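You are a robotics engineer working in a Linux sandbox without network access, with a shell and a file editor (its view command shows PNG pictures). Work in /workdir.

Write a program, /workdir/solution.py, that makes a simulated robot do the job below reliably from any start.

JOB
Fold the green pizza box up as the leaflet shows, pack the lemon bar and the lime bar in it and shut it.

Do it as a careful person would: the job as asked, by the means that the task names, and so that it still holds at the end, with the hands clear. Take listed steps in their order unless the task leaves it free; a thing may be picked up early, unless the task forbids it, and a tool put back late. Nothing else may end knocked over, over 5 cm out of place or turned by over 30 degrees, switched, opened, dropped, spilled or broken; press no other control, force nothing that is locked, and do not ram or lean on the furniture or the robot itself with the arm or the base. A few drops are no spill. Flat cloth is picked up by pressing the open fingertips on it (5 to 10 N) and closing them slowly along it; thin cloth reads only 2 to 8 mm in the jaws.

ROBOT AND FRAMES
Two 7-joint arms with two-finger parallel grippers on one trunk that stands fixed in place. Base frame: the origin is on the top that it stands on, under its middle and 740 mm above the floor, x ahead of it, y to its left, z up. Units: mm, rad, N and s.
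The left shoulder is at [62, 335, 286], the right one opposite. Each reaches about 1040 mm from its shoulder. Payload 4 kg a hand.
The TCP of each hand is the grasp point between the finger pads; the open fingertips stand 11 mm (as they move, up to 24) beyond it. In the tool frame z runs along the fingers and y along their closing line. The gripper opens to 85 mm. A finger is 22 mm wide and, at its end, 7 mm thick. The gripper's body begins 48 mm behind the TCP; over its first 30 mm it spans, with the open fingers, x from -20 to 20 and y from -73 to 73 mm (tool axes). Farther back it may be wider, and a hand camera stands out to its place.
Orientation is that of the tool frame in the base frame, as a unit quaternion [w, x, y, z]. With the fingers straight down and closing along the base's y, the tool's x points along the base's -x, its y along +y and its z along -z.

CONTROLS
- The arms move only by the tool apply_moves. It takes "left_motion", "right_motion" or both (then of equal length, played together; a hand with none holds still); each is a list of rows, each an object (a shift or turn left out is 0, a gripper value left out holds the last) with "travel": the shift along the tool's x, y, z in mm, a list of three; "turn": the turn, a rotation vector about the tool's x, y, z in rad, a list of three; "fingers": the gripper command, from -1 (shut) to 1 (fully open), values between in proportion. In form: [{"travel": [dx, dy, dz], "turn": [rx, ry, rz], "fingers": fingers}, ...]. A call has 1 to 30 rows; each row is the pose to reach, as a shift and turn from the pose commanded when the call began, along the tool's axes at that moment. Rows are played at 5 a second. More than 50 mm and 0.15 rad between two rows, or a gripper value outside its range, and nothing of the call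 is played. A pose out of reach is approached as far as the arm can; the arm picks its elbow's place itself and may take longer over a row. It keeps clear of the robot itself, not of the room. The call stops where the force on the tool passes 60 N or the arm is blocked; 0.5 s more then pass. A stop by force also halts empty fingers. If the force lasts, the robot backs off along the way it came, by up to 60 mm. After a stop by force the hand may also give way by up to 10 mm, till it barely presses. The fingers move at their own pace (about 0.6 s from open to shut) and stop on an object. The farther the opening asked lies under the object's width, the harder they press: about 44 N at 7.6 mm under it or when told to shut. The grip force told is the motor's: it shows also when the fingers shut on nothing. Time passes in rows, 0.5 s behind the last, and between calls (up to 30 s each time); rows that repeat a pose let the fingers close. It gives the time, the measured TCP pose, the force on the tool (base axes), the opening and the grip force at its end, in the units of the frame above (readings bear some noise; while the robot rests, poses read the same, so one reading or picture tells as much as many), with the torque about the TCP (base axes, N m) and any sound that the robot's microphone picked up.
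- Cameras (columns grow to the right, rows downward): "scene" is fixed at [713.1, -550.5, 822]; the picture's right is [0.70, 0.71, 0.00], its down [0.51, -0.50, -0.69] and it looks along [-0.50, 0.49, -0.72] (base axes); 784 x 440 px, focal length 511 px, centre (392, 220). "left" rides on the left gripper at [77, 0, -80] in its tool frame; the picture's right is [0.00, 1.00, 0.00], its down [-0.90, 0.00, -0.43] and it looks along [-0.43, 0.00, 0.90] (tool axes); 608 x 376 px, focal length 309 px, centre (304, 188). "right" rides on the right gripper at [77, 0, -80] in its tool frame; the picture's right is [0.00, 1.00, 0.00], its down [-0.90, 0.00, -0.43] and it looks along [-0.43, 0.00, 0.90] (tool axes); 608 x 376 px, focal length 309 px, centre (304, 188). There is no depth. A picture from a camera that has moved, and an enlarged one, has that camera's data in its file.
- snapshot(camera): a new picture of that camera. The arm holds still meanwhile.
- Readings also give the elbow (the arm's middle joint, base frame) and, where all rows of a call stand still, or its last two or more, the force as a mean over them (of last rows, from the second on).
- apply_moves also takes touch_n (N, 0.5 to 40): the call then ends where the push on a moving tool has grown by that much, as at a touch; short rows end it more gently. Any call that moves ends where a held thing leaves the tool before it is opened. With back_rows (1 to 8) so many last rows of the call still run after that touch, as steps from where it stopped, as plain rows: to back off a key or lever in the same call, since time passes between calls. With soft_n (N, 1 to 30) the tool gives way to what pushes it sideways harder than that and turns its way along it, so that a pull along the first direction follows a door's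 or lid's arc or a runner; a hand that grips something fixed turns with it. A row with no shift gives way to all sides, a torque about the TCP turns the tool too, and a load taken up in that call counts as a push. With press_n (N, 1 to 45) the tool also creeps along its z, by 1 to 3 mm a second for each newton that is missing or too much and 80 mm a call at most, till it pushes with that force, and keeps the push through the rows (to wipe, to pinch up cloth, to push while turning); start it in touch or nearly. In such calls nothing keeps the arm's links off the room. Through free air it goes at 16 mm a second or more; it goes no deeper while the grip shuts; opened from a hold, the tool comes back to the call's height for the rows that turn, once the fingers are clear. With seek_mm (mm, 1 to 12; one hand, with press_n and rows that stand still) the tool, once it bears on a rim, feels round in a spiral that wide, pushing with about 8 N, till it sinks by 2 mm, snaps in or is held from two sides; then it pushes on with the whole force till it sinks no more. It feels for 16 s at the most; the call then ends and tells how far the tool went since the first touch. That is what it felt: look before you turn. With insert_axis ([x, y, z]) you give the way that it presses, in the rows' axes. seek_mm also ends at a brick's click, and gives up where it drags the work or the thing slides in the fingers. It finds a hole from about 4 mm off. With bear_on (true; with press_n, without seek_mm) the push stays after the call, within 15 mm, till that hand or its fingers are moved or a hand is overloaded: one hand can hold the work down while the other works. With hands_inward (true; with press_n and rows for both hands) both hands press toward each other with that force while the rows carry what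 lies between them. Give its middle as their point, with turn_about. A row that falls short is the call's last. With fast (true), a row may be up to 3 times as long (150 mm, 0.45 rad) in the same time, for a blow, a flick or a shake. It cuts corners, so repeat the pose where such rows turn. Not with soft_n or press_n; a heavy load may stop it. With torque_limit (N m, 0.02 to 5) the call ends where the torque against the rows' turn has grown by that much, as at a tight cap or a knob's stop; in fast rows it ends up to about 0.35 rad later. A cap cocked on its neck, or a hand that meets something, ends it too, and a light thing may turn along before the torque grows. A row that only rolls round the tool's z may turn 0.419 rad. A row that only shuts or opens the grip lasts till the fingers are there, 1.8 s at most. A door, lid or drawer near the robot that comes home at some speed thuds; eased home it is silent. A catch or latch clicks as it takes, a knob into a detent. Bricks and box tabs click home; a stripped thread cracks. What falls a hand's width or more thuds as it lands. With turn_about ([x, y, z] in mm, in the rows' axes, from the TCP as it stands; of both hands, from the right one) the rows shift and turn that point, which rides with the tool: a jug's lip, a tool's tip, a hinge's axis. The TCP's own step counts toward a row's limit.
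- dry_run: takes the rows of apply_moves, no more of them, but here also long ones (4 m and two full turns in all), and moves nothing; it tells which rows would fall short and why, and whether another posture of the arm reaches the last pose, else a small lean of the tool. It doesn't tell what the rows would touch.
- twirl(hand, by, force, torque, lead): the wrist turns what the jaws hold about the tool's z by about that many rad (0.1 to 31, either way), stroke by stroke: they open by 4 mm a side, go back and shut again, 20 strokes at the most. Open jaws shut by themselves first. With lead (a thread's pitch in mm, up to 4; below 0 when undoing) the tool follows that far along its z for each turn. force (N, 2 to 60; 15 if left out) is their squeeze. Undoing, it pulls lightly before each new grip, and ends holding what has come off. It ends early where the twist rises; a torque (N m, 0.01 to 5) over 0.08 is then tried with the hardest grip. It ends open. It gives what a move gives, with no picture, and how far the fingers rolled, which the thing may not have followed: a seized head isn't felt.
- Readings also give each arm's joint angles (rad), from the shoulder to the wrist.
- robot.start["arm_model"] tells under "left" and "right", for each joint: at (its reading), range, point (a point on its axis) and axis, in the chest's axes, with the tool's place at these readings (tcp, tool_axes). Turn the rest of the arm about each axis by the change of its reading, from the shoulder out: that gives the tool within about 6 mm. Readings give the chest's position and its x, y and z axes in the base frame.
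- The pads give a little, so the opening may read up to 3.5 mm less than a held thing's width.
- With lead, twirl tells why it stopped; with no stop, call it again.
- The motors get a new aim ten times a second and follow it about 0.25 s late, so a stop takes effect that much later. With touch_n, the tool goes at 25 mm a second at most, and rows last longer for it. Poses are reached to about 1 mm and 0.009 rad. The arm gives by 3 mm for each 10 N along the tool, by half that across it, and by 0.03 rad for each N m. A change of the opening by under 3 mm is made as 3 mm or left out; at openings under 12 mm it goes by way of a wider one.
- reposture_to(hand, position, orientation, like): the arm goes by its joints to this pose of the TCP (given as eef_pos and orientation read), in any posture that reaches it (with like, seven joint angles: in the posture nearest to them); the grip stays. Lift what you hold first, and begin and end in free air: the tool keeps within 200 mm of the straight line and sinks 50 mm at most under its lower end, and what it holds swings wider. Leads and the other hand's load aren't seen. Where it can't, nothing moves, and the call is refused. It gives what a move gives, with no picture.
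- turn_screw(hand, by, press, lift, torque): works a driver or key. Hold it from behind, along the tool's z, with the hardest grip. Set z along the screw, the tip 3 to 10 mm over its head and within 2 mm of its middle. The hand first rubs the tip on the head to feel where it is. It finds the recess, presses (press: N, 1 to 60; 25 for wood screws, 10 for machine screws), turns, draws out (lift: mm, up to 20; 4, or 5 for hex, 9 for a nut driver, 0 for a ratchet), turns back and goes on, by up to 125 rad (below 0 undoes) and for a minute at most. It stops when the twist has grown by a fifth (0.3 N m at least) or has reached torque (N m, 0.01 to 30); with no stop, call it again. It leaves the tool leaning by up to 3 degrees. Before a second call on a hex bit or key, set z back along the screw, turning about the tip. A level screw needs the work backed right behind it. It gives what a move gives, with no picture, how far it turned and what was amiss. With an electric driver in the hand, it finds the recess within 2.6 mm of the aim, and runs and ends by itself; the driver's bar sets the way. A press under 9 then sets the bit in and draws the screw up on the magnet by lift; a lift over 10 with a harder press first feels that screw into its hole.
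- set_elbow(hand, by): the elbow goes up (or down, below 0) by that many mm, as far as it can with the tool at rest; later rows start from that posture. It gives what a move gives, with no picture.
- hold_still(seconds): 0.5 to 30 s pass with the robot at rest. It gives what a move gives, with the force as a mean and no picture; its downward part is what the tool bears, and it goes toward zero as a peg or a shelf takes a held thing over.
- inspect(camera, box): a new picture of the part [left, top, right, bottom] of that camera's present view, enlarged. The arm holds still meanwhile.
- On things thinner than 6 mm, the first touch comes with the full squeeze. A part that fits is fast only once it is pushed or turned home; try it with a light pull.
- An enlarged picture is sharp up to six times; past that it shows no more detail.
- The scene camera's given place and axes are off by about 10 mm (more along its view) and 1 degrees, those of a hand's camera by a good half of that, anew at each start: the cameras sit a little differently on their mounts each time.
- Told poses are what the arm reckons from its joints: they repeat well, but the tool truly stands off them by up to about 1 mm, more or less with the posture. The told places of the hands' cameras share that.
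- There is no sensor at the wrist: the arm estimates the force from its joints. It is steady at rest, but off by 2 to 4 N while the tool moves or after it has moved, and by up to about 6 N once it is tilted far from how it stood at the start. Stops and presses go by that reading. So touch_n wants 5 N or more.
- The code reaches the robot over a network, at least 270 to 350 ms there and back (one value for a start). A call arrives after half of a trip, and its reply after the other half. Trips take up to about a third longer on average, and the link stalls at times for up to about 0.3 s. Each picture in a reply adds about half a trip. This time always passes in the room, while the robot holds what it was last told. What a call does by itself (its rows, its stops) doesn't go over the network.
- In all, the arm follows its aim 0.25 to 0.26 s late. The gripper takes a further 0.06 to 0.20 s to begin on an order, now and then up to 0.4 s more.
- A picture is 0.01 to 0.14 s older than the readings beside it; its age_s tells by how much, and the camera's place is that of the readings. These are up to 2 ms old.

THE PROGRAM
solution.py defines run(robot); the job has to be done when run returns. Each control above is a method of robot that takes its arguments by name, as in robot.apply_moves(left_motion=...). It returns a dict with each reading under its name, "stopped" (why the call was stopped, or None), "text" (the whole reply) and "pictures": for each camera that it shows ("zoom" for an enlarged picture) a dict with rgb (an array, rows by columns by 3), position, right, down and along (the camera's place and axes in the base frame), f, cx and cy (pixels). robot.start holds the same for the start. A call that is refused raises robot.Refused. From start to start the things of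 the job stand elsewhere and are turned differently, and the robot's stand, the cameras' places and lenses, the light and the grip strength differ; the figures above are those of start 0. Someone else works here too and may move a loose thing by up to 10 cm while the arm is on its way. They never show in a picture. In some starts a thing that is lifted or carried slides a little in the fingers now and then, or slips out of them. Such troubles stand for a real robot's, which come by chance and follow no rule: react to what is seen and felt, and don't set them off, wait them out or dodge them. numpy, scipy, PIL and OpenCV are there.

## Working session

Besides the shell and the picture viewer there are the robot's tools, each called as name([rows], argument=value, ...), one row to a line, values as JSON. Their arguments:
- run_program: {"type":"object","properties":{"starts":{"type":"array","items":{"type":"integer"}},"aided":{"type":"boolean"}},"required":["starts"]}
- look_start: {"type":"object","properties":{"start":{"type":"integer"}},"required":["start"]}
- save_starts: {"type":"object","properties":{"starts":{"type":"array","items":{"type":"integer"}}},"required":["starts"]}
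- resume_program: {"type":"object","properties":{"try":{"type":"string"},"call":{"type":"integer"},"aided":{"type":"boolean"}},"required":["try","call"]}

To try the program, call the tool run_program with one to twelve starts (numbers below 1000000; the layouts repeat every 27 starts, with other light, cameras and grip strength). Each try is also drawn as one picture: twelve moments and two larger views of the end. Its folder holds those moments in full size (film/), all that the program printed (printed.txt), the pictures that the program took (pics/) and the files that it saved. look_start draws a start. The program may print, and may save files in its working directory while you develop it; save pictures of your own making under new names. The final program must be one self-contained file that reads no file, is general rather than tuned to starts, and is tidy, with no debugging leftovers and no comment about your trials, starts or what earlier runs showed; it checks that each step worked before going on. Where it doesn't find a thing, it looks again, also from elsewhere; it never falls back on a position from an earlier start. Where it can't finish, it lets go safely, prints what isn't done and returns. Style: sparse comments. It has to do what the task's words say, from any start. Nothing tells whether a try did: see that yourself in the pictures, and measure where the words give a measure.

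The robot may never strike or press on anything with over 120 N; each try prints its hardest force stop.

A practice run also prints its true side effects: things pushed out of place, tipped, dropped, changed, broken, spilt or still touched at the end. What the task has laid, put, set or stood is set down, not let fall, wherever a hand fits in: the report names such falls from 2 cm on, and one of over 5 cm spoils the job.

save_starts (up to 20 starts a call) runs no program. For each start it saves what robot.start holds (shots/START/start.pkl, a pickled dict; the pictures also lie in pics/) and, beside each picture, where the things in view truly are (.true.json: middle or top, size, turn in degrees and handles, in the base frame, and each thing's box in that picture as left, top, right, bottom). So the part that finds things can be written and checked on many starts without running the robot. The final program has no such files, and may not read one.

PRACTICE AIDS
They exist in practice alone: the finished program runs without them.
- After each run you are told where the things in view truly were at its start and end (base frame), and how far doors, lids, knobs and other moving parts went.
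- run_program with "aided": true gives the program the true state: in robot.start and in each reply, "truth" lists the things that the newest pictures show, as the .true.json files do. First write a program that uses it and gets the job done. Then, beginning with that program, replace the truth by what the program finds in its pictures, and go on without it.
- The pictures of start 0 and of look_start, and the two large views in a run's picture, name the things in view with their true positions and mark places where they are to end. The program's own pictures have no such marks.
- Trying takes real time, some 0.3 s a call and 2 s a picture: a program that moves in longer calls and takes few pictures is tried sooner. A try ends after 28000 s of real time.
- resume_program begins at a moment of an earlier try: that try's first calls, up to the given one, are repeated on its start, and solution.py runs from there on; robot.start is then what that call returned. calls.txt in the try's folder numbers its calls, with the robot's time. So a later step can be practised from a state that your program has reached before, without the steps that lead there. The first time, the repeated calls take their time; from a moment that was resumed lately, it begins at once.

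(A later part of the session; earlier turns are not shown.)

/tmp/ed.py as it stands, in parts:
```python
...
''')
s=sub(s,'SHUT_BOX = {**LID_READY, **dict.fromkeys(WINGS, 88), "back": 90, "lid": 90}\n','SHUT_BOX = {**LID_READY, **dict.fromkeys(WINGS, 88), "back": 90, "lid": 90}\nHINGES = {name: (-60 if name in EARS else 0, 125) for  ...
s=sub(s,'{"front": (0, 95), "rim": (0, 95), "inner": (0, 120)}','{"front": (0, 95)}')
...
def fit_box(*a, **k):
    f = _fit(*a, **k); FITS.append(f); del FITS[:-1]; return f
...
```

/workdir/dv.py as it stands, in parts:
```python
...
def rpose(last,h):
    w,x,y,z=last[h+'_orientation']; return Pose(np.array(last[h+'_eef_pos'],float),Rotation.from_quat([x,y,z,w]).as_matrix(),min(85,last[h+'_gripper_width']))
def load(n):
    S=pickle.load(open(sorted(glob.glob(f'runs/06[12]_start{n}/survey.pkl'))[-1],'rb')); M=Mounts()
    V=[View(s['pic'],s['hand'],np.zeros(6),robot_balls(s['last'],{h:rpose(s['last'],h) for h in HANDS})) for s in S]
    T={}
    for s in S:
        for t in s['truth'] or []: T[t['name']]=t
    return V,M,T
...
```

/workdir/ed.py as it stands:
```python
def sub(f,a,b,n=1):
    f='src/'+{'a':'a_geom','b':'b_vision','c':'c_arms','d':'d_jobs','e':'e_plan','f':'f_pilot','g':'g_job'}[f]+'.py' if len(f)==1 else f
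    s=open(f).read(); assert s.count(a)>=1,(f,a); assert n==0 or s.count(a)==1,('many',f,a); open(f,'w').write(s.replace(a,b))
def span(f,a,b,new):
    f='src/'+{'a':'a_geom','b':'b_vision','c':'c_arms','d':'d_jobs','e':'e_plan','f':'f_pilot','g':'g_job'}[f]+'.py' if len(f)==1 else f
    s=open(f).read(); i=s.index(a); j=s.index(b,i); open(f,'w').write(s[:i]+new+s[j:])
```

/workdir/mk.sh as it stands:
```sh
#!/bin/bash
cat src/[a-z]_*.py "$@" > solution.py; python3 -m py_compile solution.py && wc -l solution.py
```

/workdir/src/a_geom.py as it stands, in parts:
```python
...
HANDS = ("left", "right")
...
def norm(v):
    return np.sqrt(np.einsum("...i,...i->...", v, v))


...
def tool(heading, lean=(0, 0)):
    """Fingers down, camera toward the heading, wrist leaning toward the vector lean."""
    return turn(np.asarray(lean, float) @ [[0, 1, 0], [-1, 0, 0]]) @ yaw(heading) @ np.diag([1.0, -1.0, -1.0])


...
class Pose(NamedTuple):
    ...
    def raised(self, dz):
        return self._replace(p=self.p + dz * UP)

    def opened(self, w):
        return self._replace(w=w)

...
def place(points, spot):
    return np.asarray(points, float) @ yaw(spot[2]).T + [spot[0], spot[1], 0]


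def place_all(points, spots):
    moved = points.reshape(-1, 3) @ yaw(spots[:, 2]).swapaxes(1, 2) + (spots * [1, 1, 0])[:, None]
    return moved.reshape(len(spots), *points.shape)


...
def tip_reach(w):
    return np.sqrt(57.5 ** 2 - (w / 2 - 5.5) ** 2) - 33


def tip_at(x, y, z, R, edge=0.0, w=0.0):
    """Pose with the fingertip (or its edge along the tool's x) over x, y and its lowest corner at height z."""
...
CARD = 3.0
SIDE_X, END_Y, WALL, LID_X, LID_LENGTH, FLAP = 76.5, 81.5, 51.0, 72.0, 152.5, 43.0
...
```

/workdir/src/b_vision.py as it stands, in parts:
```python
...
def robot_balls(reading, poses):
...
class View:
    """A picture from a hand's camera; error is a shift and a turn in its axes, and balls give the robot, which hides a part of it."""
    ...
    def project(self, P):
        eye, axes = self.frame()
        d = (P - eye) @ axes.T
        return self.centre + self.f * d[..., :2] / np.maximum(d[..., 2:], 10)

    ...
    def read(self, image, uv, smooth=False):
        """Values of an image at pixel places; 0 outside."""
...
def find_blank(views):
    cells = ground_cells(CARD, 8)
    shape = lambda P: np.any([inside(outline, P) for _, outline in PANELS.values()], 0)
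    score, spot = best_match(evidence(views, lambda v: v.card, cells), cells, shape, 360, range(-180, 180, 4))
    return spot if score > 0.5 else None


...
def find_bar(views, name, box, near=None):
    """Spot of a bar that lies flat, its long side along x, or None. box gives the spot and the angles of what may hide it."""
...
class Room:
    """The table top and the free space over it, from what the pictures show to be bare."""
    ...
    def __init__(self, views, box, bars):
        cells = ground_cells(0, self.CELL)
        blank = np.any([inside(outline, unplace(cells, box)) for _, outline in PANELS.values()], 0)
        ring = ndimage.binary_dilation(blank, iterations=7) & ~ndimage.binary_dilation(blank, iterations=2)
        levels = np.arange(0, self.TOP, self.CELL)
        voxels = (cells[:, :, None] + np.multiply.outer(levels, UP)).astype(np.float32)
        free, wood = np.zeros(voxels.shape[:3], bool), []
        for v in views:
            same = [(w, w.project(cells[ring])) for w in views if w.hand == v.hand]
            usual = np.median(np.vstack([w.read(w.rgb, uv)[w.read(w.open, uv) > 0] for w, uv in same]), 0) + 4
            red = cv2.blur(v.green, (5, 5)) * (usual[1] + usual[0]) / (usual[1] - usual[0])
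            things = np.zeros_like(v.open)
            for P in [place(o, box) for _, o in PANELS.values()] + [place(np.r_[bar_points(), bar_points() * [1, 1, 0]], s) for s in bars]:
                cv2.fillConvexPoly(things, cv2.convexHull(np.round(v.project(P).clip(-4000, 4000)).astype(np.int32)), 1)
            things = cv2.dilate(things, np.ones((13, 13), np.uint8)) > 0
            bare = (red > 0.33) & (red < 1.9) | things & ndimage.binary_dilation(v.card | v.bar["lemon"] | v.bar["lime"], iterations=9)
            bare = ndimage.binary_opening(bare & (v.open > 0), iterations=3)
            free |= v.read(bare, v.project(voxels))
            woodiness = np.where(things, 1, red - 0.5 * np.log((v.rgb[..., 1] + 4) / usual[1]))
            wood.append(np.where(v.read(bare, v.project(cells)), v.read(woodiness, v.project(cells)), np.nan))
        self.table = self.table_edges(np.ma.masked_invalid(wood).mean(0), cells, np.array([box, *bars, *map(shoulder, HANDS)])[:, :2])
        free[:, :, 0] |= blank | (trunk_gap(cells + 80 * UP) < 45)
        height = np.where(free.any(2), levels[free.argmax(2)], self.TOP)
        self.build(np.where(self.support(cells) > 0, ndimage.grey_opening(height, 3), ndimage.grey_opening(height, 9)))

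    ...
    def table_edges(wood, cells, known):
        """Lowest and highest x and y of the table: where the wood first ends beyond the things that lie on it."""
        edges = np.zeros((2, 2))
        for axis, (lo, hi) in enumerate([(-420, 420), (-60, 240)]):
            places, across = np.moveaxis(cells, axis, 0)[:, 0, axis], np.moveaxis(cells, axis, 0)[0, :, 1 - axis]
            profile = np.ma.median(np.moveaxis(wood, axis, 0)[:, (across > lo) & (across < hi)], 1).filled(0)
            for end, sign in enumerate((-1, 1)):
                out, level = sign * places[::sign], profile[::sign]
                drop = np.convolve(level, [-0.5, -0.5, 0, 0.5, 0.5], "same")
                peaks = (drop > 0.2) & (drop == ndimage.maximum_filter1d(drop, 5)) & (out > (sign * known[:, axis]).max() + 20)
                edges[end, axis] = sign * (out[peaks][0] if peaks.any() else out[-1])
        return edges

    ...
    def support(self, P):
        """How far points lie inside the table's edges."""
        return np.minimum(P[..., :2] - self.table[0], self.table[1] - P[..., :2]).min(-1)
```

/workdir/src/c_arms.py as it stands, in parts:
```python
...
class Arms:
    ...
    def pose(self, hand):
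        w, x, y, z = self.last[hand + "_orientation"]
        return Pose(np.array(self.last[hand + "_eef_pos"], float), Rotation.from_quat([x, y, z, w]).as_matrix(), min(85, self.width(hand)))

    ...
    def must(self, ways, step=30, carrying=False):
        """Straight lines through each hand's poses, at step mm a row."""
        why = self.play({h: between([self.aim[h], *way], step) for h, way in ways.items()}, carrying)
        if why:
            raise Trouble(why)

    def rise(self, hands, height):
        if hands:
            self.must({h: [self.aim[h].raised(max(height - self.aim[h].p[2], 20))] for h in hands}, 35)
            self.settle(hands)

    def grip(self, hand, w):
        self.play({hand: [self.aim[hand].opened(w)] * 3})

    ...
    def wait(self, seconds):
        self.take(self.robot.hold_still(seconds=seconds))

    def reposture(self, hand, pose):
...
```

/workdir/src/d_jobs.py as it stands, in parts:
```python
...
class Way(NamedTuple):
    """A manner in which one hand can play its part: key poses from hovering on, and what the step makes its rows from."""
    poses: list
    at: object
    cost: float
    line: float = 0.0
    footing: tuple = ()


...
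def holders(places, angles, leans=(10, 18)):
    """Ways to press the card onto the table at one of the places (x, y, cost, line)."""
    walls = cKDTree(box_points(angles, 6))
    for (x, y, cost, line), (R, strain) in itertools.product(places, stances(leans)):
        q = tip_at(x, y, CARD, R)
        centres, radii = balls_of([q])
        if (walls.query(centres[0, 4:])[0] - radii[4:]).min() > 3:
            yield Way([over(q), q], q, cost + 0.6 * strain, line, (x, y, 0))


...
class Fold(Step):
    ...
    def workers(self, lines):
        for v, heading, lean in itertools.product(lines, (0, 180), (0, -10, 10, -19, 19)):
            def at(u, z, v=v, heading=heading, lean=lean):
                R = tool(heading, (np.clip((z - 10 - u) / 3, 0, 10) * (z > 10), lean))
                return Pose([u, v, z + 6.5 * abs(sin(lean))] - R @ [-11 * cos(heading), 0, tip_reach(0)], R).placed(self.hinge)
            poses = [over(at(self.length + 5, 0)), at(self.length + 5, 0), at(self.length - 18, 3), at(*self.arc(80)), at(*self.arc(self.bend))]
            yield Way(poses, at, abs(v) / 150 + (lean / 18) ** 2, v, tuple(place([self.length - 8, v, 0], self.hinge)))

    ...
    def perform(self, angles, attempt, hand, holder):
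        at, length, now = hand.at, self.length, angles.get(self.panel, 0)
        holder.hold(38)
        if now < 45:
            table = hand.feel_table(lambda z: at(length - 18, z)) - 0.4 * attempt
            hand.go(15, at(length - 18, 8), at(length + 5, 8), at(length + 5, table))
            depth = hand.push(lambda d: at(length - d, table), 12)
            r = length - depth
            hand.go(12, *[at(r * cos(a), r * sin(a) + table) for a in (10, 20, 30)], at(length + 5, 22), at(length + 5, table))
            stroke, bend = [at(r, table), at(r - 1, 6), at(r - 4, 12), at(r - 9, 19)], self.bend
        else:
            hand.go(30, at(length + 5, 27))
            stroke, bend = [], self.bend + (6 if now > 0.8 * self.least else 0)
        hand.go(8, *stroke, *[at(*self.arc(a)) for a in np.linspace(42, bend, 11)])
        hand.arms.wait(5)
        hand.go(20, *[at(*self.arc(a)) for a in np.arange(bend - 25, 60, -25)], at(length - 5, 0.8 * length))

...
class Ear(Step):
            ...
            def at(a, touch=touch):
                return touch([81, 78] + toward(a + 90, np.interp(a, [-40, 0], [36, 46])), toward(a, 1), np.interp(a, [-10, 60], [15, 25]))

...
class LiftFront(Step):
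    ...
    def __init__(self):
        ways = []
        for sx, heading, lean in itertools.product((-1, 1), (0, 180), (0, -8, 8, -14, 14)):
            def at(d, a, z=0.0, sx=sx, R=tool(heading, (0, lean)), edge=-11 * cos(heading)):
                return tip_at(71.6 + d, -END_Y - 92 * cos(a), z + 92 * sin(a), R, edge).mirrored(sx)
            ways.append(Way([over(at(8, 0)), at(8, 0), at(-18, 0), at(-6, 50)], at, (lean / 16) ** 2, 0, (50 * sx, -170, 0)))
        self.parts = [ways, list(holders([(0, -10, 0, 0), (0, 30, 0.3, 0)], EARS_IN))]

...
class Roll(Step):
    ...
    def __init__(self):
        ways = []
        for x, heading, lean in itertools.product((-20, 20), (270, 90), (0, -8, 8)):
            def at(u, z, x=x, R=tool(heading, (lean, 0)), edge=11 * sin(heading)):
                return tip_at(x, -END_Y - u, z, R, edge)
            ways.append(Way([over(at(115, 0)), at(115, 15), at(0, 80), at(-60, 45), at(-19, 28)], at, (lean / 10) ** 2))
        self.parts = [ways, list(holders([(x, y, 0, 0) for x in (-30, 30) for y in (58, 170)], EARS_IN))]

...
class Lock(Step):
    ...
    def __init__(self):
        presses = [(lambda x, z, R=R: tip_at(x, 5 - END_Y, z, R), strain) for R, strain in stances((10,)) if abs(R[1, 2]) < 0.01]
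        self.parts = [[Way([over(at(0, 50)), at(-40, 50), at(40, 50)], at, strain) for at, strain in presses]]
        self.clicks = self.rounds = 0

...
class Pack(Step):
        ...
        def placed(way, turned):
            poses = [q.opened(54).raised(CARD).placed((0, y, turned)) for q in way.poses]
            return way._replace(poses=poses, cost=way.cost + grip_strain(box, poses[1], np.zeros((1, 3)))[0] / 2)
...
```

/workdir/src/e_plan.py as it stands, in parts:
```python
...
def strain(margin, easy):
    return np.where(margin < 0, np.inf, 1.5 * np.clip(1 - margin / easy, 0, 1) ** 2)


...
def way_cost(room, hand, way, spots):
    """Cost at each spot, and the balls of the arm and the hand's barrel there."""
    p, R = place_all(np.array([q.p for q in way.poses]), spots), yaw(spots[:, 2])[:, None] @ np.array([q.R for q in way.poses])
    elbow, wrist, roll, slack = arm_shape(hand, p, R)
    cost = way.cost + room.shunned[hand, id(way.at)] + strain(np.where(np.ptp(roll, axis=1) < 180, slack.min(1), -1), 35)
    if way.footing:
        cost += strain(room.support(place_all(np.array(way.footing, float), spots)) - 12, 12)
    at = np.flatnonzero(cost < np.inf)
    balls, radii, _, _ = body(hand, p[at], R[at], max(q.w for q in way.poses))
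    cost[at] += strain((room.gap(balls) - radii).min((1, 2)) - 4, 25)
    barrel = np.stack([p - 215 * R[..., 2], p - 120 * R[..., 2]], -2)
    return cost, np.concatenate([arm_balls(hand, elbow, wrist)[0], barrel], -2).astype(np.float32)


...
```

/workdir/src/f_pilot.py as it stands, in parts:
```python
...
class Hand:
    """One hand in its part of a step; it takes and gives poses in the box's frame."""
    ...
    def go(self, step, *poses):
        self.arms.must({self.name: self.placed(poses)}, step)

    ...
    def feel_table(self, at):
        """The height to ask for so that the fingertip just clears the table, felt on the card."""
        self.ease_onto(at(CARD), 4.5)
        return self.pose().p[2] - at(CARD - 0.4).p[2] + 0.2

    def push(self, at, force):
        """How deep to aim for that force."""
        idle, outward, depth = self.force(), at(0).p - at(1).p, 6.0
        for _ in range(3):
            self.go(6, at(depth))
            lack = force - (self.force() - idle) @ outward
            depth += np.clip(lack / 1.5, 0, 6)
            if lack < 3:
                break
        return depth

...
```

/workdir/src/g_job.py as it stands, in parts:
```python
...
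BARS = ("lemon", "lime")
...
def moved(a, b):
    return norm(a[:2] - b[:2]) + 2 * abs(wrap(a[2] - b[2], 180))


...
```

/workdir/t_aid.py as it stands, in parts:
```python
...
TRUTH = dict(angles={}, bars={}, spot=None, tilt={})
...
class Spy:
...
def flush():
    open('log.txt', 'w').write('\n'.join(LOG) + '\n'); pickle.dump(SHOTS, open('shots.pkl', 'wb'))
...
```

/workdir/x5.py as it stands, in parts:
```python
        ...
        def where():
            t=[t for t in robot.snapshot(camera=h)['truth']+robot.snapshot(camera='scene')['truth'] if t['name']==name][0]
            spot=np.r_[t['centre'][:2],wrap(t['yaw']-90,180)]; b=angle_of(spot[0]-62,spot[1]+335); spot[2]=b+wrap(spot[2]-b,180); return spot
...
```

run_program(starts=[26], aided=true)

```text
start 26: the program crashed; ended at 59 s after 25 calls; force stops 0; side effects: none; picture: runs/083_start26/film.png
truly, at the start (base frame, mm): green pizza box middle [203.0, -123.0, 2.0], turned 179.0 degrees; lemon bar middle [242.0, 140.0, 10.0], turned -119.0 degrees; green pizza box inside top [203.0, -125.0, 3.0], turned 179.0 degrees; lime bar middle [19.0, 144.0, 10.0], turned 160.0 degrees; green pizza box left back ear middle [303.0, -231.0, 2.0], turned to 0.0 degrees (shut 90.0, open 0.0); green pizza box left lid wing middle [291.0, -337.0, 2.0], turned to 0.0 degrees (shut 90.0, open 0.0); green pizza box left front ear middle [307.0, -17.0, 2.0], turned to -0.0 degrees (shut 90.0, open 0.0); green pizza box left side middle [305.0, -125.0, 2.0], turned to -0.0 degrees (shut 90.0, open 0.0); green pizza box lid middle [200.0, -332.0, 2.0], turned to 0.0 degrees (shut 90.0, open 0.0); green pizza box back wall middle [201.0, -230.0, 2.0], turned to -0.0 degrees (shut 90.0, open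 0.0); green pizza box inner wall middle [206.0, 42.0, 2.0], turned to 0.0 degrees (shut 90.0, open 0.0); green pizza box lid flap middle [198.0, -429.0, 2.0], turned to 0.0 degrees (shut 90.0, open 0.0); green pizza box wall top middle [205.0, 13.0, 2.0], turned to -0.0 degrees (shut 90.0, open 0.0); green pizza box front wall middle [205.0, -16.0, 2.0], turned to -0.0 degrees (shut 90.0, open 0.0); green pizza box right lid wing middle [108.0, -334.0, 2.0], turned to 0.0 degrees (shut 90.0, open 0.0); green pizza box right back ear middle [99.0, -228.0, 2.0], turned to 0.0 degrees (shut 90.0, open 0.0)
truly, at the end (base frame, mm): green pizza box middle [203.0, -123.0, 2.0], turned 179.0 degrees; lemon bar middle [242.0, 140.0, 10.0], turned -119.0 degrees; green pizza box inside top [203.0, -125.0, 3.0], turned 179.0 degrees; lime bar middle [19.0, 144.0, 10.0], turned 160.0 degrees; green pizza box inner wall middle [205.0, 41.0, 2.0], turned to 0.0 degrees (shut 90.0, open 0.0); green pizza box wall top middle [205.0, 13.0, 2.0], turned to -0.0 degrees (shut 90.0, open 0.0); green pizza box right side middle [101.0, -122.0, 2.0], turned to 0.1 degrees (shut 90.0, open 0.0); green pizza box front wall middle [205.0, -16.0, 2.0], turned to 0.0 degrees (shut 90.0, open 0.0); green pizza box left side middle [305.0, -125.0, 2.0], turned to 0.1 degrees (shut 90.0, open 0.0); green pizza box back wall middle [201.0, -230.0, 2.0], turned to 0.1 degrees (shut 90.0, open 0.0); green pizza box right front ear middle [103.0, -14.0, 2.0], turned to -0.0 degrees (shut 90.0, open 0.0); green pizza box right back ear middle [99.0, -228.0, 2.0], turned to 0.1 degrees (shut 90.0, open 0.0); green pizza box left front ear middle [307.0, -17.0, 2.0], turned to -0.0 degrees (shut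 90.0, open 0.0); green pizza box left back ear middle [303.0, -231.0, 2.0], turned to 0.1 degrees (shut 90.0, open 0.0); green pizza box lid middle [200.0, -332.0, 2.0], turned to -0.1 degrees (shut 90.0, open 0.0); green pizza box right lid wing middle [108.0, -334.0, 2.0], turned to 0.0 degrees (shut 90.0, open 0.0)
truly, parts that move: green pizza box left back ear turns from 90 (shut) to 0 (open) degrees: 0 at the start, 0 to 0.1 on the way, 0.1 at the end; green pizza box left lid wing turns from 90 (shut) to 0 (open) degrees: 0 at the start, 0 to 0 on the way, 0 at the end; green pizza box left front ear turns from 90 (shut) to 0 (open) degrees: -0 at the start, -0 to -0 on the way, -0 at the end; green pizza box left side turns from 90 (shut) to 0 (open) degrees: -0 at the start, -0 to 0.1 on the way, 0.1 at the end; green pizza box lid turns from 90 (shut) to 0 (open) degrees: 0 at the start, -0.1 to 0 on the way, -0.1 at the end; green pizza box back wall turns from 90 (shut) to 0 (open) degrees: -0 at the start, -0 to 0.1 on the way, 0.1 at the end; green pizza box inner wall turns from 90 (shut) to 0 (open) degrees: 0 at the start, 0 to 0 on the way, 0 at the end; green pizza box lid flap turns from 90 (shut) to 0 (open) degrees: 0 at the start, 0 to 0 on the way, 0 at the end
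(0,0)w0N38: hz-0.9 m0 d8 F15>15 h0 s0.0>0.0
Traceback (most recent call last):
  File "solution.py", line 2106, in run
    H = Hand(A, 'right', Way([], q, 0), np.zeros(3), lambda: None); H.hold(force); hz = A.pose('right').p[2] - q.p[2]; s1 = spot()
                                                                    ~~~~~~^^^^^^^
  File "solution.py", line 1574, in hold
    self.ease_onto(self.at, 6)
    ~~~~~~~~~~~~~~^^^^^^^^^^^^
  File "solution.py", line 1571, in ease_onto
    self.arms.must({self.name: rows + between(self.placed([pose.raised(7), pose.raised(-depth)]), 6)}, 30)
    ~~~~~~~~~~~~~~^^^^^^^^^^^^^^^^^^^^^^^^^^^^^^^^^^^^^^^^^^^^^^^^^^^^^^^^^^^^^^^^^^^^^^^^^^^^^^^^^^^^^^^^
  File "solution.py", line 744, in must
    why = self.play({h: between([self.aim[h], *way], step) for h, way in ways.items()}, carrying)
  File "solution.py", line 729, in play
    raise Trouble("a pose was out of reach")
<run_path>.Trouble: a pose was out of reach
```

```bash
cd /workdir && cat > x7.py <<'E'


def run(robot):
    R = Spy(robot); A = Arms(R)
    for h in HANDS: A.aim[h] = A.aim[h].opened(0)
    def spot():
        R.snapshot(camera='right'); return TRUTH['spot'].copy()
    R.snapshot(camera='scene'); s = spot()
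    push = lambda d, z, s: Pose(np.array([0, -188 + d - 11, z + tip_reach(0)]), tool(270), 0).placed(s)
    hold = lambda hd, lean, w, s: tip_at(0, -50, CARD, tool(hd, lean), w=w).placed(s)
    A.must({h: [A.aim[h].raised(max(1, 300 - A.aim[h].p[2]))] for h in HANDS})
    A.reposture('left', push(-6, 200, s)); A.reposture('right', hold(90, (0, 0), 0, s).raised(200))
    A.must({'right': [hold(90, (0, 0), 0, s).raised(60)], 'left': [push(-6, 60, s)]})
    C = [(90, (-10, 0), 0, 38), (90, (-18, 0), 0, 38), (90, (0, 6), 0, 38), (90, (-10, 0), 0, 25), (90, (-5, 0), 0, 38), (90, (0, 0), 0, 25), (90, (0, 0), 30, 38), (90, (-10, 0), 0, 45),
         (135, (-7, -7), 0, 38), (135, (-7, 7), 0, 38), (180, (0, 0), 0, 38), (180, (-10, 0), 0, 38), (180, (-18, 0), 0, 38), (180, (0, 6), 0, 38), (180, (-10, 0), 0, 25), (180, (-18, 0), 30, 38), (180, (-10, 0), 30, 38), (180, (-10, 0), 0, 45)]
    for hd, lean, w, force in C:
      try:
        s = spot(); q = hold(hd, lean, w, s)
        A.must({'right': [q.raised(30)], 'left': [push(-8, 30, s)]}); A.grip('right', w)
        H = Hand(A, 'right', Way([], q, 0), np.zeros(3), lambda: None); H.hold(force); hz = A.pose('right').p[2] - q.p[2]; s1 = spot()
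        W = Hand(A, 'left', Way([], None, 0), np.zeros(3), None); at = lambda d, z: push(d, z, s1)
        table = W.feel_table(lambda z: at(25, z))
        W.go(15, at(25, 8), at(-5, 8), at(-5, table)); idle = W.force(); f0 = A.force('right')
        d = W.push(lambda d: at(d, table), 17); F = norm((W.force() - idle)[:2]); s2 = spot(); A.wait(3); F2 = norm((W.force() - idle)[:2]); Fh = norm((A.force('right') - f0)[:2]); s3 = spot()
        W.go(15, at(-8, table), at(-8, 30)); A.must({'right': [q.raised(30)]})
        print(f'h{hd}{lean}w{w}N{force}: hz{hz:.1f} m{moved(s, s1):.0f} d{d:.0f} F{F:.0f}>{F2:.0f} h{Fh:.0f} s{norm((s2-s1)[:2]):.1f}>{norm((s3-s1)[:2]):.1f}'.replace(', ', ','), flush=True)
      except Trouble as t: print(hd, lean, t); A.rise(HANDS, 60)
    flush()
E
./mk.sh t_aid.py x7.py
```

```text
2112 solution.py
```

run_program(starts=[26], aided=true)

```text
start 26: the program ran to its end; ended at 378 s after 269 calls; force stops 1, the hardest at 60 N; side effects: none; picture: runs/084_start26/film.png
truly, at the start (base frame, mm): green pizza box middle [203.0, -123.0, 2.0], turned 179.0 degrees; lemon bar middle [242.0, 140.0, 10.0], turned -119.0 degrees; green pizza box inside top [203.0, -125.0, 3.0], turned 179.0 degrees; lime bar middle [19.0, 144.0, 10.0], turned 160.0 degrees; green pizza box left back ear middle [303.0, -231.0, 2.0], turned to 0.0 degrees (shut 90.0, open 0.0); green pizza box left lid wing middle [291.0, -337.0, 2.0], turned to 0.0 degrees (shut 90.0, open 0.0); green pizza box left front ear middle [307.0, -17.0, 2.0], turned to -0.0 degrees (shut 90.0, open 0.0); green pizza box left side middle [305.0, -125.0, 2.0], turned to -0.0 degrees (shut 90.0, open 0.0); green pizza box lid middle [200.0, -332.0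, 2.0], turned to 0.0 degrees (shut 90.0, open 0.0); green pizza box back wall middle [201.0, -230.0, 2.0], turned to -0.0 degrees (shut 90.0, open 0.0); green pizza box inner wall middle [206.0, 42.0, 2.0], turned to 0.0 degrees (shut 90.0, open 0.0); green pizza box lid flap middle [198.0, -429.0, 2.0], turned to 0.0 degrees (shut 90.0, open 0.0); green pizza box wall top middle [205.0, 13.0, 2.0], turned to -0.0 degrees (shut 90.0, open 0.0); green pizza box front wall middle [205.0, -16.0, 2.0], turned to -0.0 degrees (shut 90.0, open 0.0); green pizza box right lid wing middle [108.0, -334.0, 2.0], turned to 0.0 degrees (shut 90.0, open 0.0); green pizza box right back ear middle [99.0, -228.0, 2.0], turned to 0.0 degrees (shut 90.0, open 0.0)
truly, at the end (base frame, mm): green pizza box middle [206.0, -131.0, 2.0], turned -179.0 degrees; lemon bar middle [242.0, 140.0, 10.0], turned -119.0 degrees; green pizza box inside top [206.0, -132.0, 3.0], turned -179.0 degrees; lime bar middle [19.0, 144.0, 10.0], turned 160.0 degrees; green pizza box inner wall middle [202.0, 34.0, 2.0], turned to 0.1 degrees (shut 90.0, open 0.0); green pizza box front wall middle [203.0, -23.0, 2.0], turned to 0.1 degrees (shut 90.0, open 0.0); green pizza box wall top middle [202.0, 6.0, 2.0], turned to -0.2 degrees (shut 90.0, open 0.0); green pizza box left side middle [308.0, -128.0, 2.0], turned to 0.1 degrees (shut 90.0, open 0.0); green pizza box left front ear middle [305.0, -21.0, 2.0], turned to 0.0 degrees (shut 90.0, open 0.0); green pizza box right side middle [104.0, -133.0, 2.0], turned to 0.1 degrees (shut 90.0, open 0.0); green pizza box right front ear middle [101.0, -26.0, 2.0], turned to 0.0 degrees (shut 90.0, open 0.0); green pizza box back wall middle [208.0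, -238.0, 2.0], turned to 0.0 degrees (shut 90.0, open 0.0); green pizza box left back ear middle [310.0, -235.0, 2.0], turned to 0.0 degrees (shut 90.0, open 0.0); green pizza box right back ear middle [106.0, -240.0, 2.0], turned to 0.0 degrees (shut 90.0, open 0.0); green pizza box lid middle [211.0, -340.0, 2.0], turned to -0.0 degrees (shut 90.0, open 0.0); green pizza box left lid wing middle [303.0, -341.0, 2.0], turned to 0.0 degrees (shut 90.0, open 0.0)
truly, parts that move: green pizza box left back ear turns from 90 (shut) to 0 (open) degrees: 0 at the start, 0 to 0 on the way, 0 at the end; green pizza box left lid wing turns from 90 (shut) to 0 (open) degrees: 0 at the start, 0 to 0 on the way, 0 at the end; green pizza box left front ear turns from 90 (shut) to 0 (open) degrees: -0 at the start, -0 to -0 on the way, 0 at the end; green pizza box left side turns from 90 (shut) to 0 (open) degrees: -0 at the start, -0 to 0.1 on the way, 0.1 at the end; green pizza box lid turns from 90 (shut) to 0 (open) degrees: 0 at the start, 0 to 0 on the way, -0 at the end; green pizza box back wall turns from 90 (shut) to 0 (open) degrees: -0 at the start, -0 to -0 on the way, 0 at the end; green pizza box inner wall turns from 90 (shut) to 0 (open) degrees: 0 at the start, 0 to 0.2 on the way, 0.1 at the end; green pizza box lid flap turns from 90 (shut) to 0 (open) degrees: 0 at the start, 0 to 0 on the way, 0 at the end
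h90(-10,0)w0N38: hz-1.8 m0 d12 F16>15 h0 s0.0>0.0
h90(-18,0)w0N38: hz-2.5 m0 d11 F18>17 h1 s0.0>1.0
h90(0,6)w0N38: hz-1.2 m0 d10 F18>17 h0 s0.0>0.0
h90(-10,0)w0N25: hz-1.9 m0 d12 F15>15 h2 s1.4>1.4
h90(-5,0)w0N38: hz-1.4 m0 d11 F18>17 h0 s0.0>0.0
h90(0,0)w0N25: hz-0.7 m0 d12 F17>16 h1 s1.0>2.0
h90(0,0)w30N38: hz-1.0 m0 d10 F18>18 h1 s0.0>0.0
h90(-10,0)w0N45: hz-2.0 m0 d11 F18>18 h0 s0.0>0.0
h135(-7,-7)w0N38: hz-2.0 m0 d11 F18>18 h0 s0.0>0.0
h135(-7,7)w0N38: hz-1.0 m0 d11 F18>18 h1 s0.0>1.0
180 (0, 0) stopped in row 3 (right hand): the force on the tool passed its limit at 60 N (the readings are from after the stop); the commanded pose is now the measured one
h180(-10,0)w0N38: hz-1.1 m0 d11 F16>15 h1 s0.0>0.0
h180(-18,0)w0N38: hz-0.8 m0 d12 F17>16 h1 s0.0>1.4
h180(0,6)w0N38: hz-1.4 m0 d11 F17>17 h0 s0.0>0.0
h180(-10,0)w0N25: hz-0.9 m0 d13 F14>14 h2 s0.0>1.0
h180(-18,0)w30N38: hz-1.4 m0 d14 F15>15 h0 s0.0>1.0
h180(-10,0)w30N38: hz-1.4 m0 d10 F18>17 h1 s0.0>1.0
h180(-10,0)w0N45: hz-1.2 m0 d10 F18>18 h0 s0.0>1.0
```

```bash
cd /workdir && cat dv.py | head -30; for r in runs/077_start*; do echo ${r:9} $(grep -o 'table(.*' $r/log.txt); done; python3 - <<'E'
import pickle
W=pickle.load(open('/workdir/rooms.pkl','rb'))
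print({k:int(v[3][1,0]) for k,v in sorted(W.items())})
E
```

```text
import pickle,json,glob,time,sys
exec(''.join(open(f).read() for f in sorted(glob.glob('src/[a-z]_*.py'))))
np.set_printoptions(precision=2,suppress=True,linewidth=200)
def rpose(last,h):
    w,x,y,z=last[h+'_orientation']; return Pose(np.array(last[h+'_eef_pos'],float),Rotation.from_quat([x,y,z,w]).as_matrix(),min(85,last[h+'_gripper_width']))
def load(n):
    S=pickle.load(open(sorted(glob.glob(f'runs/06[12]_start{n}/survey.pkl'))[-1],'rb')); M=Mounts()
    V=[View(s['pic'],s['hand'],np.zeros(6),robot_balls(s['last'],{h:rpose(s['last'],h) for h in HANDS})) for s in S]
    T={}
    for s in S:
        for t in s['truth'] or []: T[t['name']]=t
    return V,M,T
def draw(v,spot,angles,reach=3,k=2):
    im=v.rgb.copy(); im*=min(3,110/im.mean()); im[v.open==0]*=.6; im=cv2.resize(im.clip(0,255).astype('u1'),None,fx=k,fy=k,interpolation=cv2.INTER_CUBIC)
    i,shift,uv,nrm,tried=edge_marks(v,spot,angles,reach); p=RIMS.posed(folded(angles))[0]
    for q in v.project(place(p[tried],spot)): cv2.circle(im,tuple(np.round((q+.5)*k).astype(int).tolist()),1,(255,0,0),-1)
    for q in uv: cv2.circle(im,tuple(np.round((q+.5)*k).astype(int).tolist()),1,(255,255,0),-1)
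    return im
STARTS=[0,1,2,3,4,5,6,7,10,38,41,15,16,18,47,21,50,24]
start12 table(-176 -728 336 376)
start13 table(-176 -728 360 376)
start17 table(-136 -248 400 728)
start19 table(-80 -464 616 736)
start2 table(-80 -456 448 736)
start22 table(-184 -736 360 344)
start23 table(-80 -456 440 728)
start25 table(-184 -728 336 408)
start26 table(-192 -736 336 456)
start7 table(-240 -744 240 408)
{0: 384, 1: 336, 2: 448, 3: 336, 4: 336, 5: 560, 6: 336, 7: 240, 8: 336, 9: 336, 10: 336, 11: 336, 12: 336, 13: 360, 14: 336, 15: 616, 16: 400, 17: 400, 18: 448, 19: 616, 20: 336, 21: 336, 22: 360, 23: 440, 24: 336, 25: 336, 26: 336}
```

```bash
cd /workdir && ls runs/077_start13/pics | head -12; cat > tv.py <<'E'
exec(open('dv.py').read())
from PIL import Image
def survey_views(run,n=8):
    S=pickle.load(open(f'runs/{run}/shots.pkl','rb')); V=[]
    later=[s for s in S if s['by']!='survey']; M=later[0]['mounts'] if later else np.zeros((2,6))
    for s in [s for s in S if s['by']=='survey']:
        for k,h in enumerate(HANDS):
            f=sorted(glob.glob(f'runs/{run}/pics/*_{h}.png'))
            js=[(norm(np.array(json.load(open(g[:-4]+'.json'))['position'])-s['told'][k][0][0]),g) for g in f[:14]]
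            g=min(js)[1]; (eye,ax),fo,c=s['told'][k]
            pic=dict(rgb=np.array(Image.open(g).convert('RGB')),position=eye,right=ax[0],down=ax[1],along=ax[2],f=fo,cx=c[0]+.5,cy=c[1]+.5)
            V.append(View(pic,h,M[k],robot_balls(s['last'],{h:rpose(s['last'],h) for h in HANDS})))
    return V
if __name__=='__main__':
    rows=[]
    for run in sys.argv[1:]:
        V=survey_views(run); P=np.mgrid[260:440:1.5,-420:200:3,0:1].transpose(1,2,0,3)[:,:,:,0].astype(float); ims=[]
        for v in V[2:6]:
            im=v.read(v.rgb,v.project(P)); im=(im*min(3,120/np.percentile(im,70).clip(20))).clip(0,255).astype('u1').copy()
            for x in (300,336,360,400): im[int((x-260)/1.5),:12]=(255,0,0)
            ims.append(im)
        rows.append(np.hstack(ims))
    Image.fromarray(cv2.resize(np.vstack(rows),None,fx=1.5,fy=1.5)).save('v/m.png')
E
python3 tv.py 077_start13 077_start22 077_start26 077_start17
```

```text
000_left.json
000_left.png
000_right.json
000_right.png
000_scene.json
000_scene.png
005_left.json
005_left.png
006_right.json
006_right.png
009_left.json
009_left.png
```

View /workdir/v/m.png

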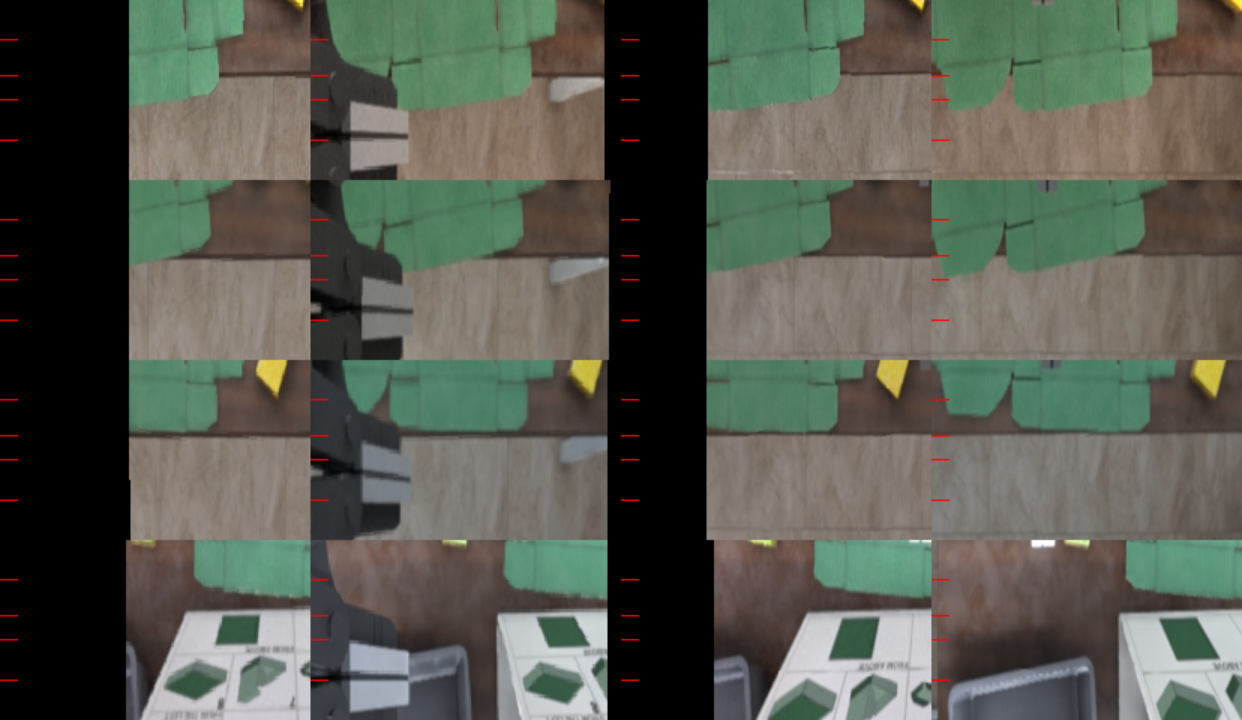

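```bash
cd /workdir && python3 - <<'E'
from ed import *
sub('b','''            woodiness = np.where(things, 1, red - 0.5 * np.log((v.rgb[..., 1] + 4) / usual[1]))
            wood.append(np.where(v.read(bare, v.project(cells)), v.read(woodiness, v.project(cells)), np.nan))
        self.table = self.table_edges(np.ma.masked_invalid(wood).mean(0), cells, np.array([box, *bars, *map(shoulder, HANDS)])[:, :2])
''','''            woodiness = red - 0.5 * np.log((v.rgb[..., 1] + 4) / usual[1])
            wood.append(np.where(v.read(bare & ~things, v.project(cells)), v.read(woodiness, v.project(cells)), np.nan))
        self.table = self.table_edges(np.ma.masked_invalid(wood).mean(0), cells, np.array([box, *bars, *map(shoulder, HANDS)])[:, :2])
''')
sub('b','''(across > lo) & (across < hi)], 1).filled(0)
''','''(across > lo) & (across < hi)], 1).filled(0)
''')
E
cat > t19.py <<'E'
exec(open('tv.py').read().split("if __name__")[0])
import os
W=pickle.load(open('rooms_raw.pkl','rb'))
for n in map(int,sys.argv[1:]):
    rs=[r for r in sorted(glob.glob(f'runs/*_start{n}')) if os.path.exists(r+'/room.pkl') and os.path.exists(r+'/shots.pkl') and any(s['by']=='survey' for s in pickle.load(open(r+'/shots.pkl','rb')))]
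    if rs: V=survey_views(rs[-1][5:]); st=pickle.load(open(rs[-1]+'/room.pkl','rb')); s,B=st['spot'],st['bars']
    else:
        V,M,T=load(n); s=find_blank(V); s=fit_box(V,M,s,{},reaches=(12,12,8,5,3,2)).spot; B={k:find_bar(V,k,(s,{})) for k in BARS}
    R=Room(V,s,list(B.values())); print(n,R.table.ravel().astype(int),'was',W[n%27][3].ravel().astype(int),flush=True)
E
(python3 t19.py 0 1 2 3 4 5 6 7 8 9 10 38 12 13 > o1.txt 2>&1 &  python3 t19.py 41 15 16 17 18 19 47 21 22 23 24 25 26 > o2.txt 2>&1; wait); cat o1.txt o2.txt | tr -s ' ' | tail -32
```

```text
0 [-160 -736 384 456] was [-160 -736 384 456]
1 [-176 -728 336 408] was [-176 -728 336 408]
2 [ -80 -456 448 728] was [ -80 -456 448 736]
3 [-240 -728 336 408] was [-232 -728 336 408]
4 [-160 -728 336 408] was [-232 -712 336 408]
5 [-128 -408 408 728] was [-128 -248 560 728]
6 [-168 -728 336 408] was [-176 -728 336 408]
7 [-240 -744 240 408] was [-240 -744 240 408]
8 [-216 -384 336 408] was [-216 -728 336 408]
9 [-160 -728 336 408] was [-168 -728 336 408]
10 [-232 -712 336 408] was [-224 -720 336 408]
38 [-160 -728 336 408] was [-160 -728 336 408]
12 [-176 -728 336 376] was [-176 -728 336 376]
13 [-184 -728 336 376] was [-176 -728 360 376]
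41 [-168 -728 336 408] was [-168 -728 336 408]
15 [ -88 -464 448 744] was [ -80 -464 616 736]
16 [-136 -408 560 712] was [-136 -416 400 712]
17 [-136 -416 560 728] was [-136 -248 400 728]
18 [ -80 -456 448 728] was [ -80 -464 448 728]
19 [ -88 -464 624 728] was [ -80 -464 616 736]
47 [-160 -720 336 408] was [-160 -712 336 408]
21 [-160 -392 336 712] was [-232 -392 336 712]
22 [-152 -728 336 416] was [-184 -736 360 344]
23 [ -80 -464 440 728] was [ -80 -456 440 728]
24 [-168 -728 336 408] was [-168 -728 336 408]
25 [-184 -728 336 368] was [-184 -728 336 408]
26 [-192 -736 336 456] was [-192 -736 336 456]
```

```bash
cd /workdir && cat > t20.py <<'E'
exec(open('tv.py').read().split("if __name__")[0])
ims=[]
for run in sys.argv[1:]:
    V=survey_views(run); P=np.mgrid[-260:420:3,300:520:1.5,0:1].transpose(1,2,0,3)[:,:,:,0].astype(float)
    v=V[6]; im=v.read(v.rgb,v.project(P)); im=(im*min(3,120/np.percentile(im,70).clip(20))).clip(0,255).astype('u1').copy()
    for y in (368,408,456): im[:10,int((y-300)/1.5)]=(255,0,0); im[-10:,int((y-300)/1.5)]=(255,0,0)
    ims.append(im)
Image.fromarray(cv2.resize(np.hstack(ims),None,fx=1.5,fy=1.5)).save('v/m.png')
E
python3 t20.py 077_start26 077_start25 077_start22 077_start12 069_start0 069_start8
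```

```text
(no output)
```

View /workdir/v/m.png

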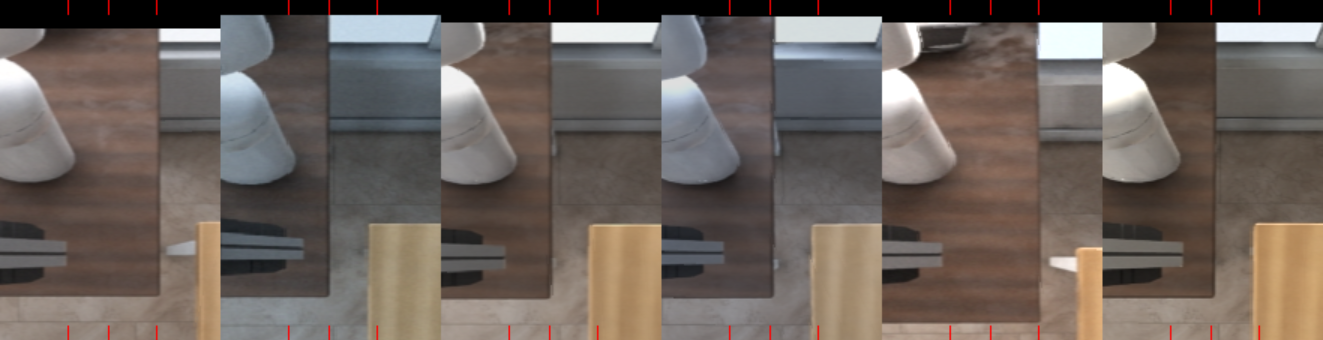

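```bash
cd /workdir && python3 - <<'E'
from ed import *
sub('b','''                drop = np.convolve(level, [-0.5, -0.5, 0, 0.5, 0.5], "same")
                peaks = (drop > 0.2) & (drop == ndimage.maximum_filter1d(drop, 5)) & (out > (sign * known[:, axis]).max() + 20)
''','''                drop, lasting = (np.convolve(level, np.sign(np.arange(-n, n + 1)) / n, "same") for n in (2, 6))
                peaks = (drop > 0.2) & (lasting > 0.15) & (drop == ndimage.maximum_filter1d(drop, 5))
                peaks &= out > (sign * known[:, axis]).max() + 20
''')
E
(python3 t19.py 0 1 2 3 4 5 6 7 8 9 10 38 12 13 > o1.txt 2>&1 &  python3 t19.py 41 15 16 17 18 19 47 21 22 23 24 25 26 > o2.txt 2>&1; wait); cat o1.txt o2.txt | tr -s ' ' | sed 's/ was.*//' | tr '\n' ' '; python3 - <<'E'
import pickle
W=pickle.load(open('/workdir/rooms.pkl','rb'))
for k in (13,22): W[k][3][1,0]=336
for k in (5,17): W[k][3][0,1]=-410
pickle.dump(W,open('/workdir/rooms.pkl','wb'))
E
cat t17.py; cat pv.py
```

```text
0 [-160 -736 384 456] 1 [-176 -728 336 408] 2 [ -80 -456 448 728] 3 [-240 -728 336 408] 4 [-160 -728 336 408] 5 [-128 -408 408 728] 6 [-168 -728 336 408] 7 [-240 -744 240 408] 8 [-216 -744 336 408] 9 [-160 -728 336 408] 10 [-232 -712 336 408] 38 [-160 -728 336 408] 12 [-176 -728 336 376] 13 [-184 -728 336 376] 41 [-168 -728 336 408] 15 [ -88 -464 448 744] 16 [-136 -408 560 712] 17 [-136 -416 560 728] 18 [ -80 -456 448 728] 19 [ -88 -464 624 728] 47 [-160 -720 336 408] 21 [-232 -392 336 712] 22 [-224 -728 336 416] 23 [ -80 -464 440 728] 24 [-168 -728 336 408] 25 [-184 -728 336 368] 26 [-192 -736 336 456] exec(open('t4.py').read().split("if __name__")[0])
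order=stages(); steps=[s for g in order for s in g]; rows=[]
for n in map(int,sys.argv[1:]):
    R,s,B=room_of(n); X,Y,A=np.arange(40,401,15),np.arange(-330,331,22),np.arange(-180,180,15)
    G=np.stack(np.meshgrid(X,Y,A,indexing='ij'),-1).reshape(-1,3).astype(float); ok=box_gap(R,[TRAY],G)>-10; row=[]
    for st in steps:
        if label(st).startswith('Pac') and st is not steps[-3]: continue
        c=np.full(len(G),np.inf); c[ok]=cast(R,st,G[ok])[0]; c=c.reshape(len(X),len(Y),len(A))
        k=np.unravel_index(c.argmin(),c.shape); fin=np.isfinite(c)
        print(n,label(st),fin.sum(),f'best {c.min():.1f} at',X[k[0]],Y[k[1]],A[k[2]],'yaws',' '.join(f'{a}:{m}' for a,m in zip(A,fin.sum((0,1))) if m))
exec(open('t4.py').read().split("if __name__")[0])
ims=[]
for n in map(int,sys.argv[1:]):
    R,s,B=room_of(n); im=cv2.applyColorMap((R.height*255/320).astype('u1'),cv2.COLORMAP_VIRIDIS); k=3; im=cv2.resize(im,None,fx=k,fy=k,interpolation=cv2.INTER_NEAREST)
    px=lambda P: np.round((P[:,[1,0]]-[AREA[1],AREA[0]])/8*k).astype(np.int32)
    for _,o in PANELS.values(): cv2.polylines(im,[px(place(o,s))],True,(0,255,0))
    for b in B: cv2.polylines(im,[px(place(bar_points(200)[[0,1,3,2]],b))],True,(0,200,255))
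    (x0,y0),(x1,y1)=R.table; cv2.polylines(im,[px(np.array([[x0,y0],[x1,y0],[x1,y1],[x0,y1]]))],True,(255,255,255))
    for c in ((0,0),(62,335),(62,-335)): cv2.circle(im,tuple(px(np.array([c]))[0].tolist()),int(50/8*k),(0,0,255))
    cv2.putText(im,str(n),(5,20),0,.7,(255,255,255),2); ims.append(im); print(n,np.round(s),np.round(B),R.table.tolist())
while len(ims)%2: ims.append(ims[0]*0)
cv2.imwrite('v/m.png',np.vstack([np.hstack(ims[i:i+2]) for i in range(0,len(ims),2)]))
```

```bash
cd /workdir && python3 - <<'E'
from ed import *
sub('d','abs(v) / 150 + (lean / 18) ** 2, v, tuple(place([self.length - 8, v, 0], self.hinge)))','abs(v) / 150 + abs(lean / 12) ** 3, v, [place([self.length - 22, v, 0], self.hinge)])')
sub('d','line, (x, y, 0))','line, [(x, y, 0)])')
sub('d','(lean / 16) ** 2, 0, (50 * sx, -170, 0)))','(lean / 16) ** 2, 0, [(50 * sx, -170, 0)]))')
sub('d','at(-60, 45), at(-19, 28)], at, (lean / 10) ** 2))','at(-60, 45), at(-19, 28)], at, (lean / 10) ** 2, 0, FRONT_FOOT))')
sub('d','at(40, 50)], at, strain) for','at(40, 50)], at, strain, 0, FRONT_FOOT) for')
sub('d','HINGES = ','FRONT_FOOT = [(-45, -END_Y, 0), (45, -END_Y, 0)]\nHINGES = ')
sub('d','    footing: tuple = ()','    footing: list = None')
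sub('d','''key poses from hovering on, and what the step makes its rows from."""''','''key poses from hovering on, what the step makes its rows from,
    the line along which it pushes or holds, and the points that have to lie on the table."""''')
sub('e','strain(room.support(place_all(np.array(way.footing, float), spots)) - 12, 12)','strain(room.support(place_all(np.array(way.footing, float), spots)).min(1) - 14, 20)')
sub('d','depth = hand.push(lambda d: at(length - d, table), 12)','depth = hand.push(lambda d: at(length - d, table), 15 + 1.5 * attempt)')
sub('f','''at(0).p - at(1).p, 6.0
        for _ in range(3):''','''at(0).p - at(1).p, 7.0
        for _ in range(4):''')
E
python3 pv.py 5 16 3 7
```

```text
5 [ 51. 180.   5.] [[  14. -178.   84.]
 [ 271. -171.   -9.]] [[-128.0, -410.0], [560.0, 728.0]]
16 [ 48. 151.   2.] [[  57. -176.  -85.]
 [ 262. -209.   32.]] [[-136.0, -416.0], [400.0, 712.0]]
3 [ 202. -124.  202.] [[237. 178. -75.]
 [ -1. 115.  -6.]] [[-232.0, -728.0], [336.0, 408.0]]
7 [ 100. -161.  188.] [[102.  98.   1.]
 [ 68. 199.  28.]] [[-240.0, -744.0], [240.0, 408.0]]
```

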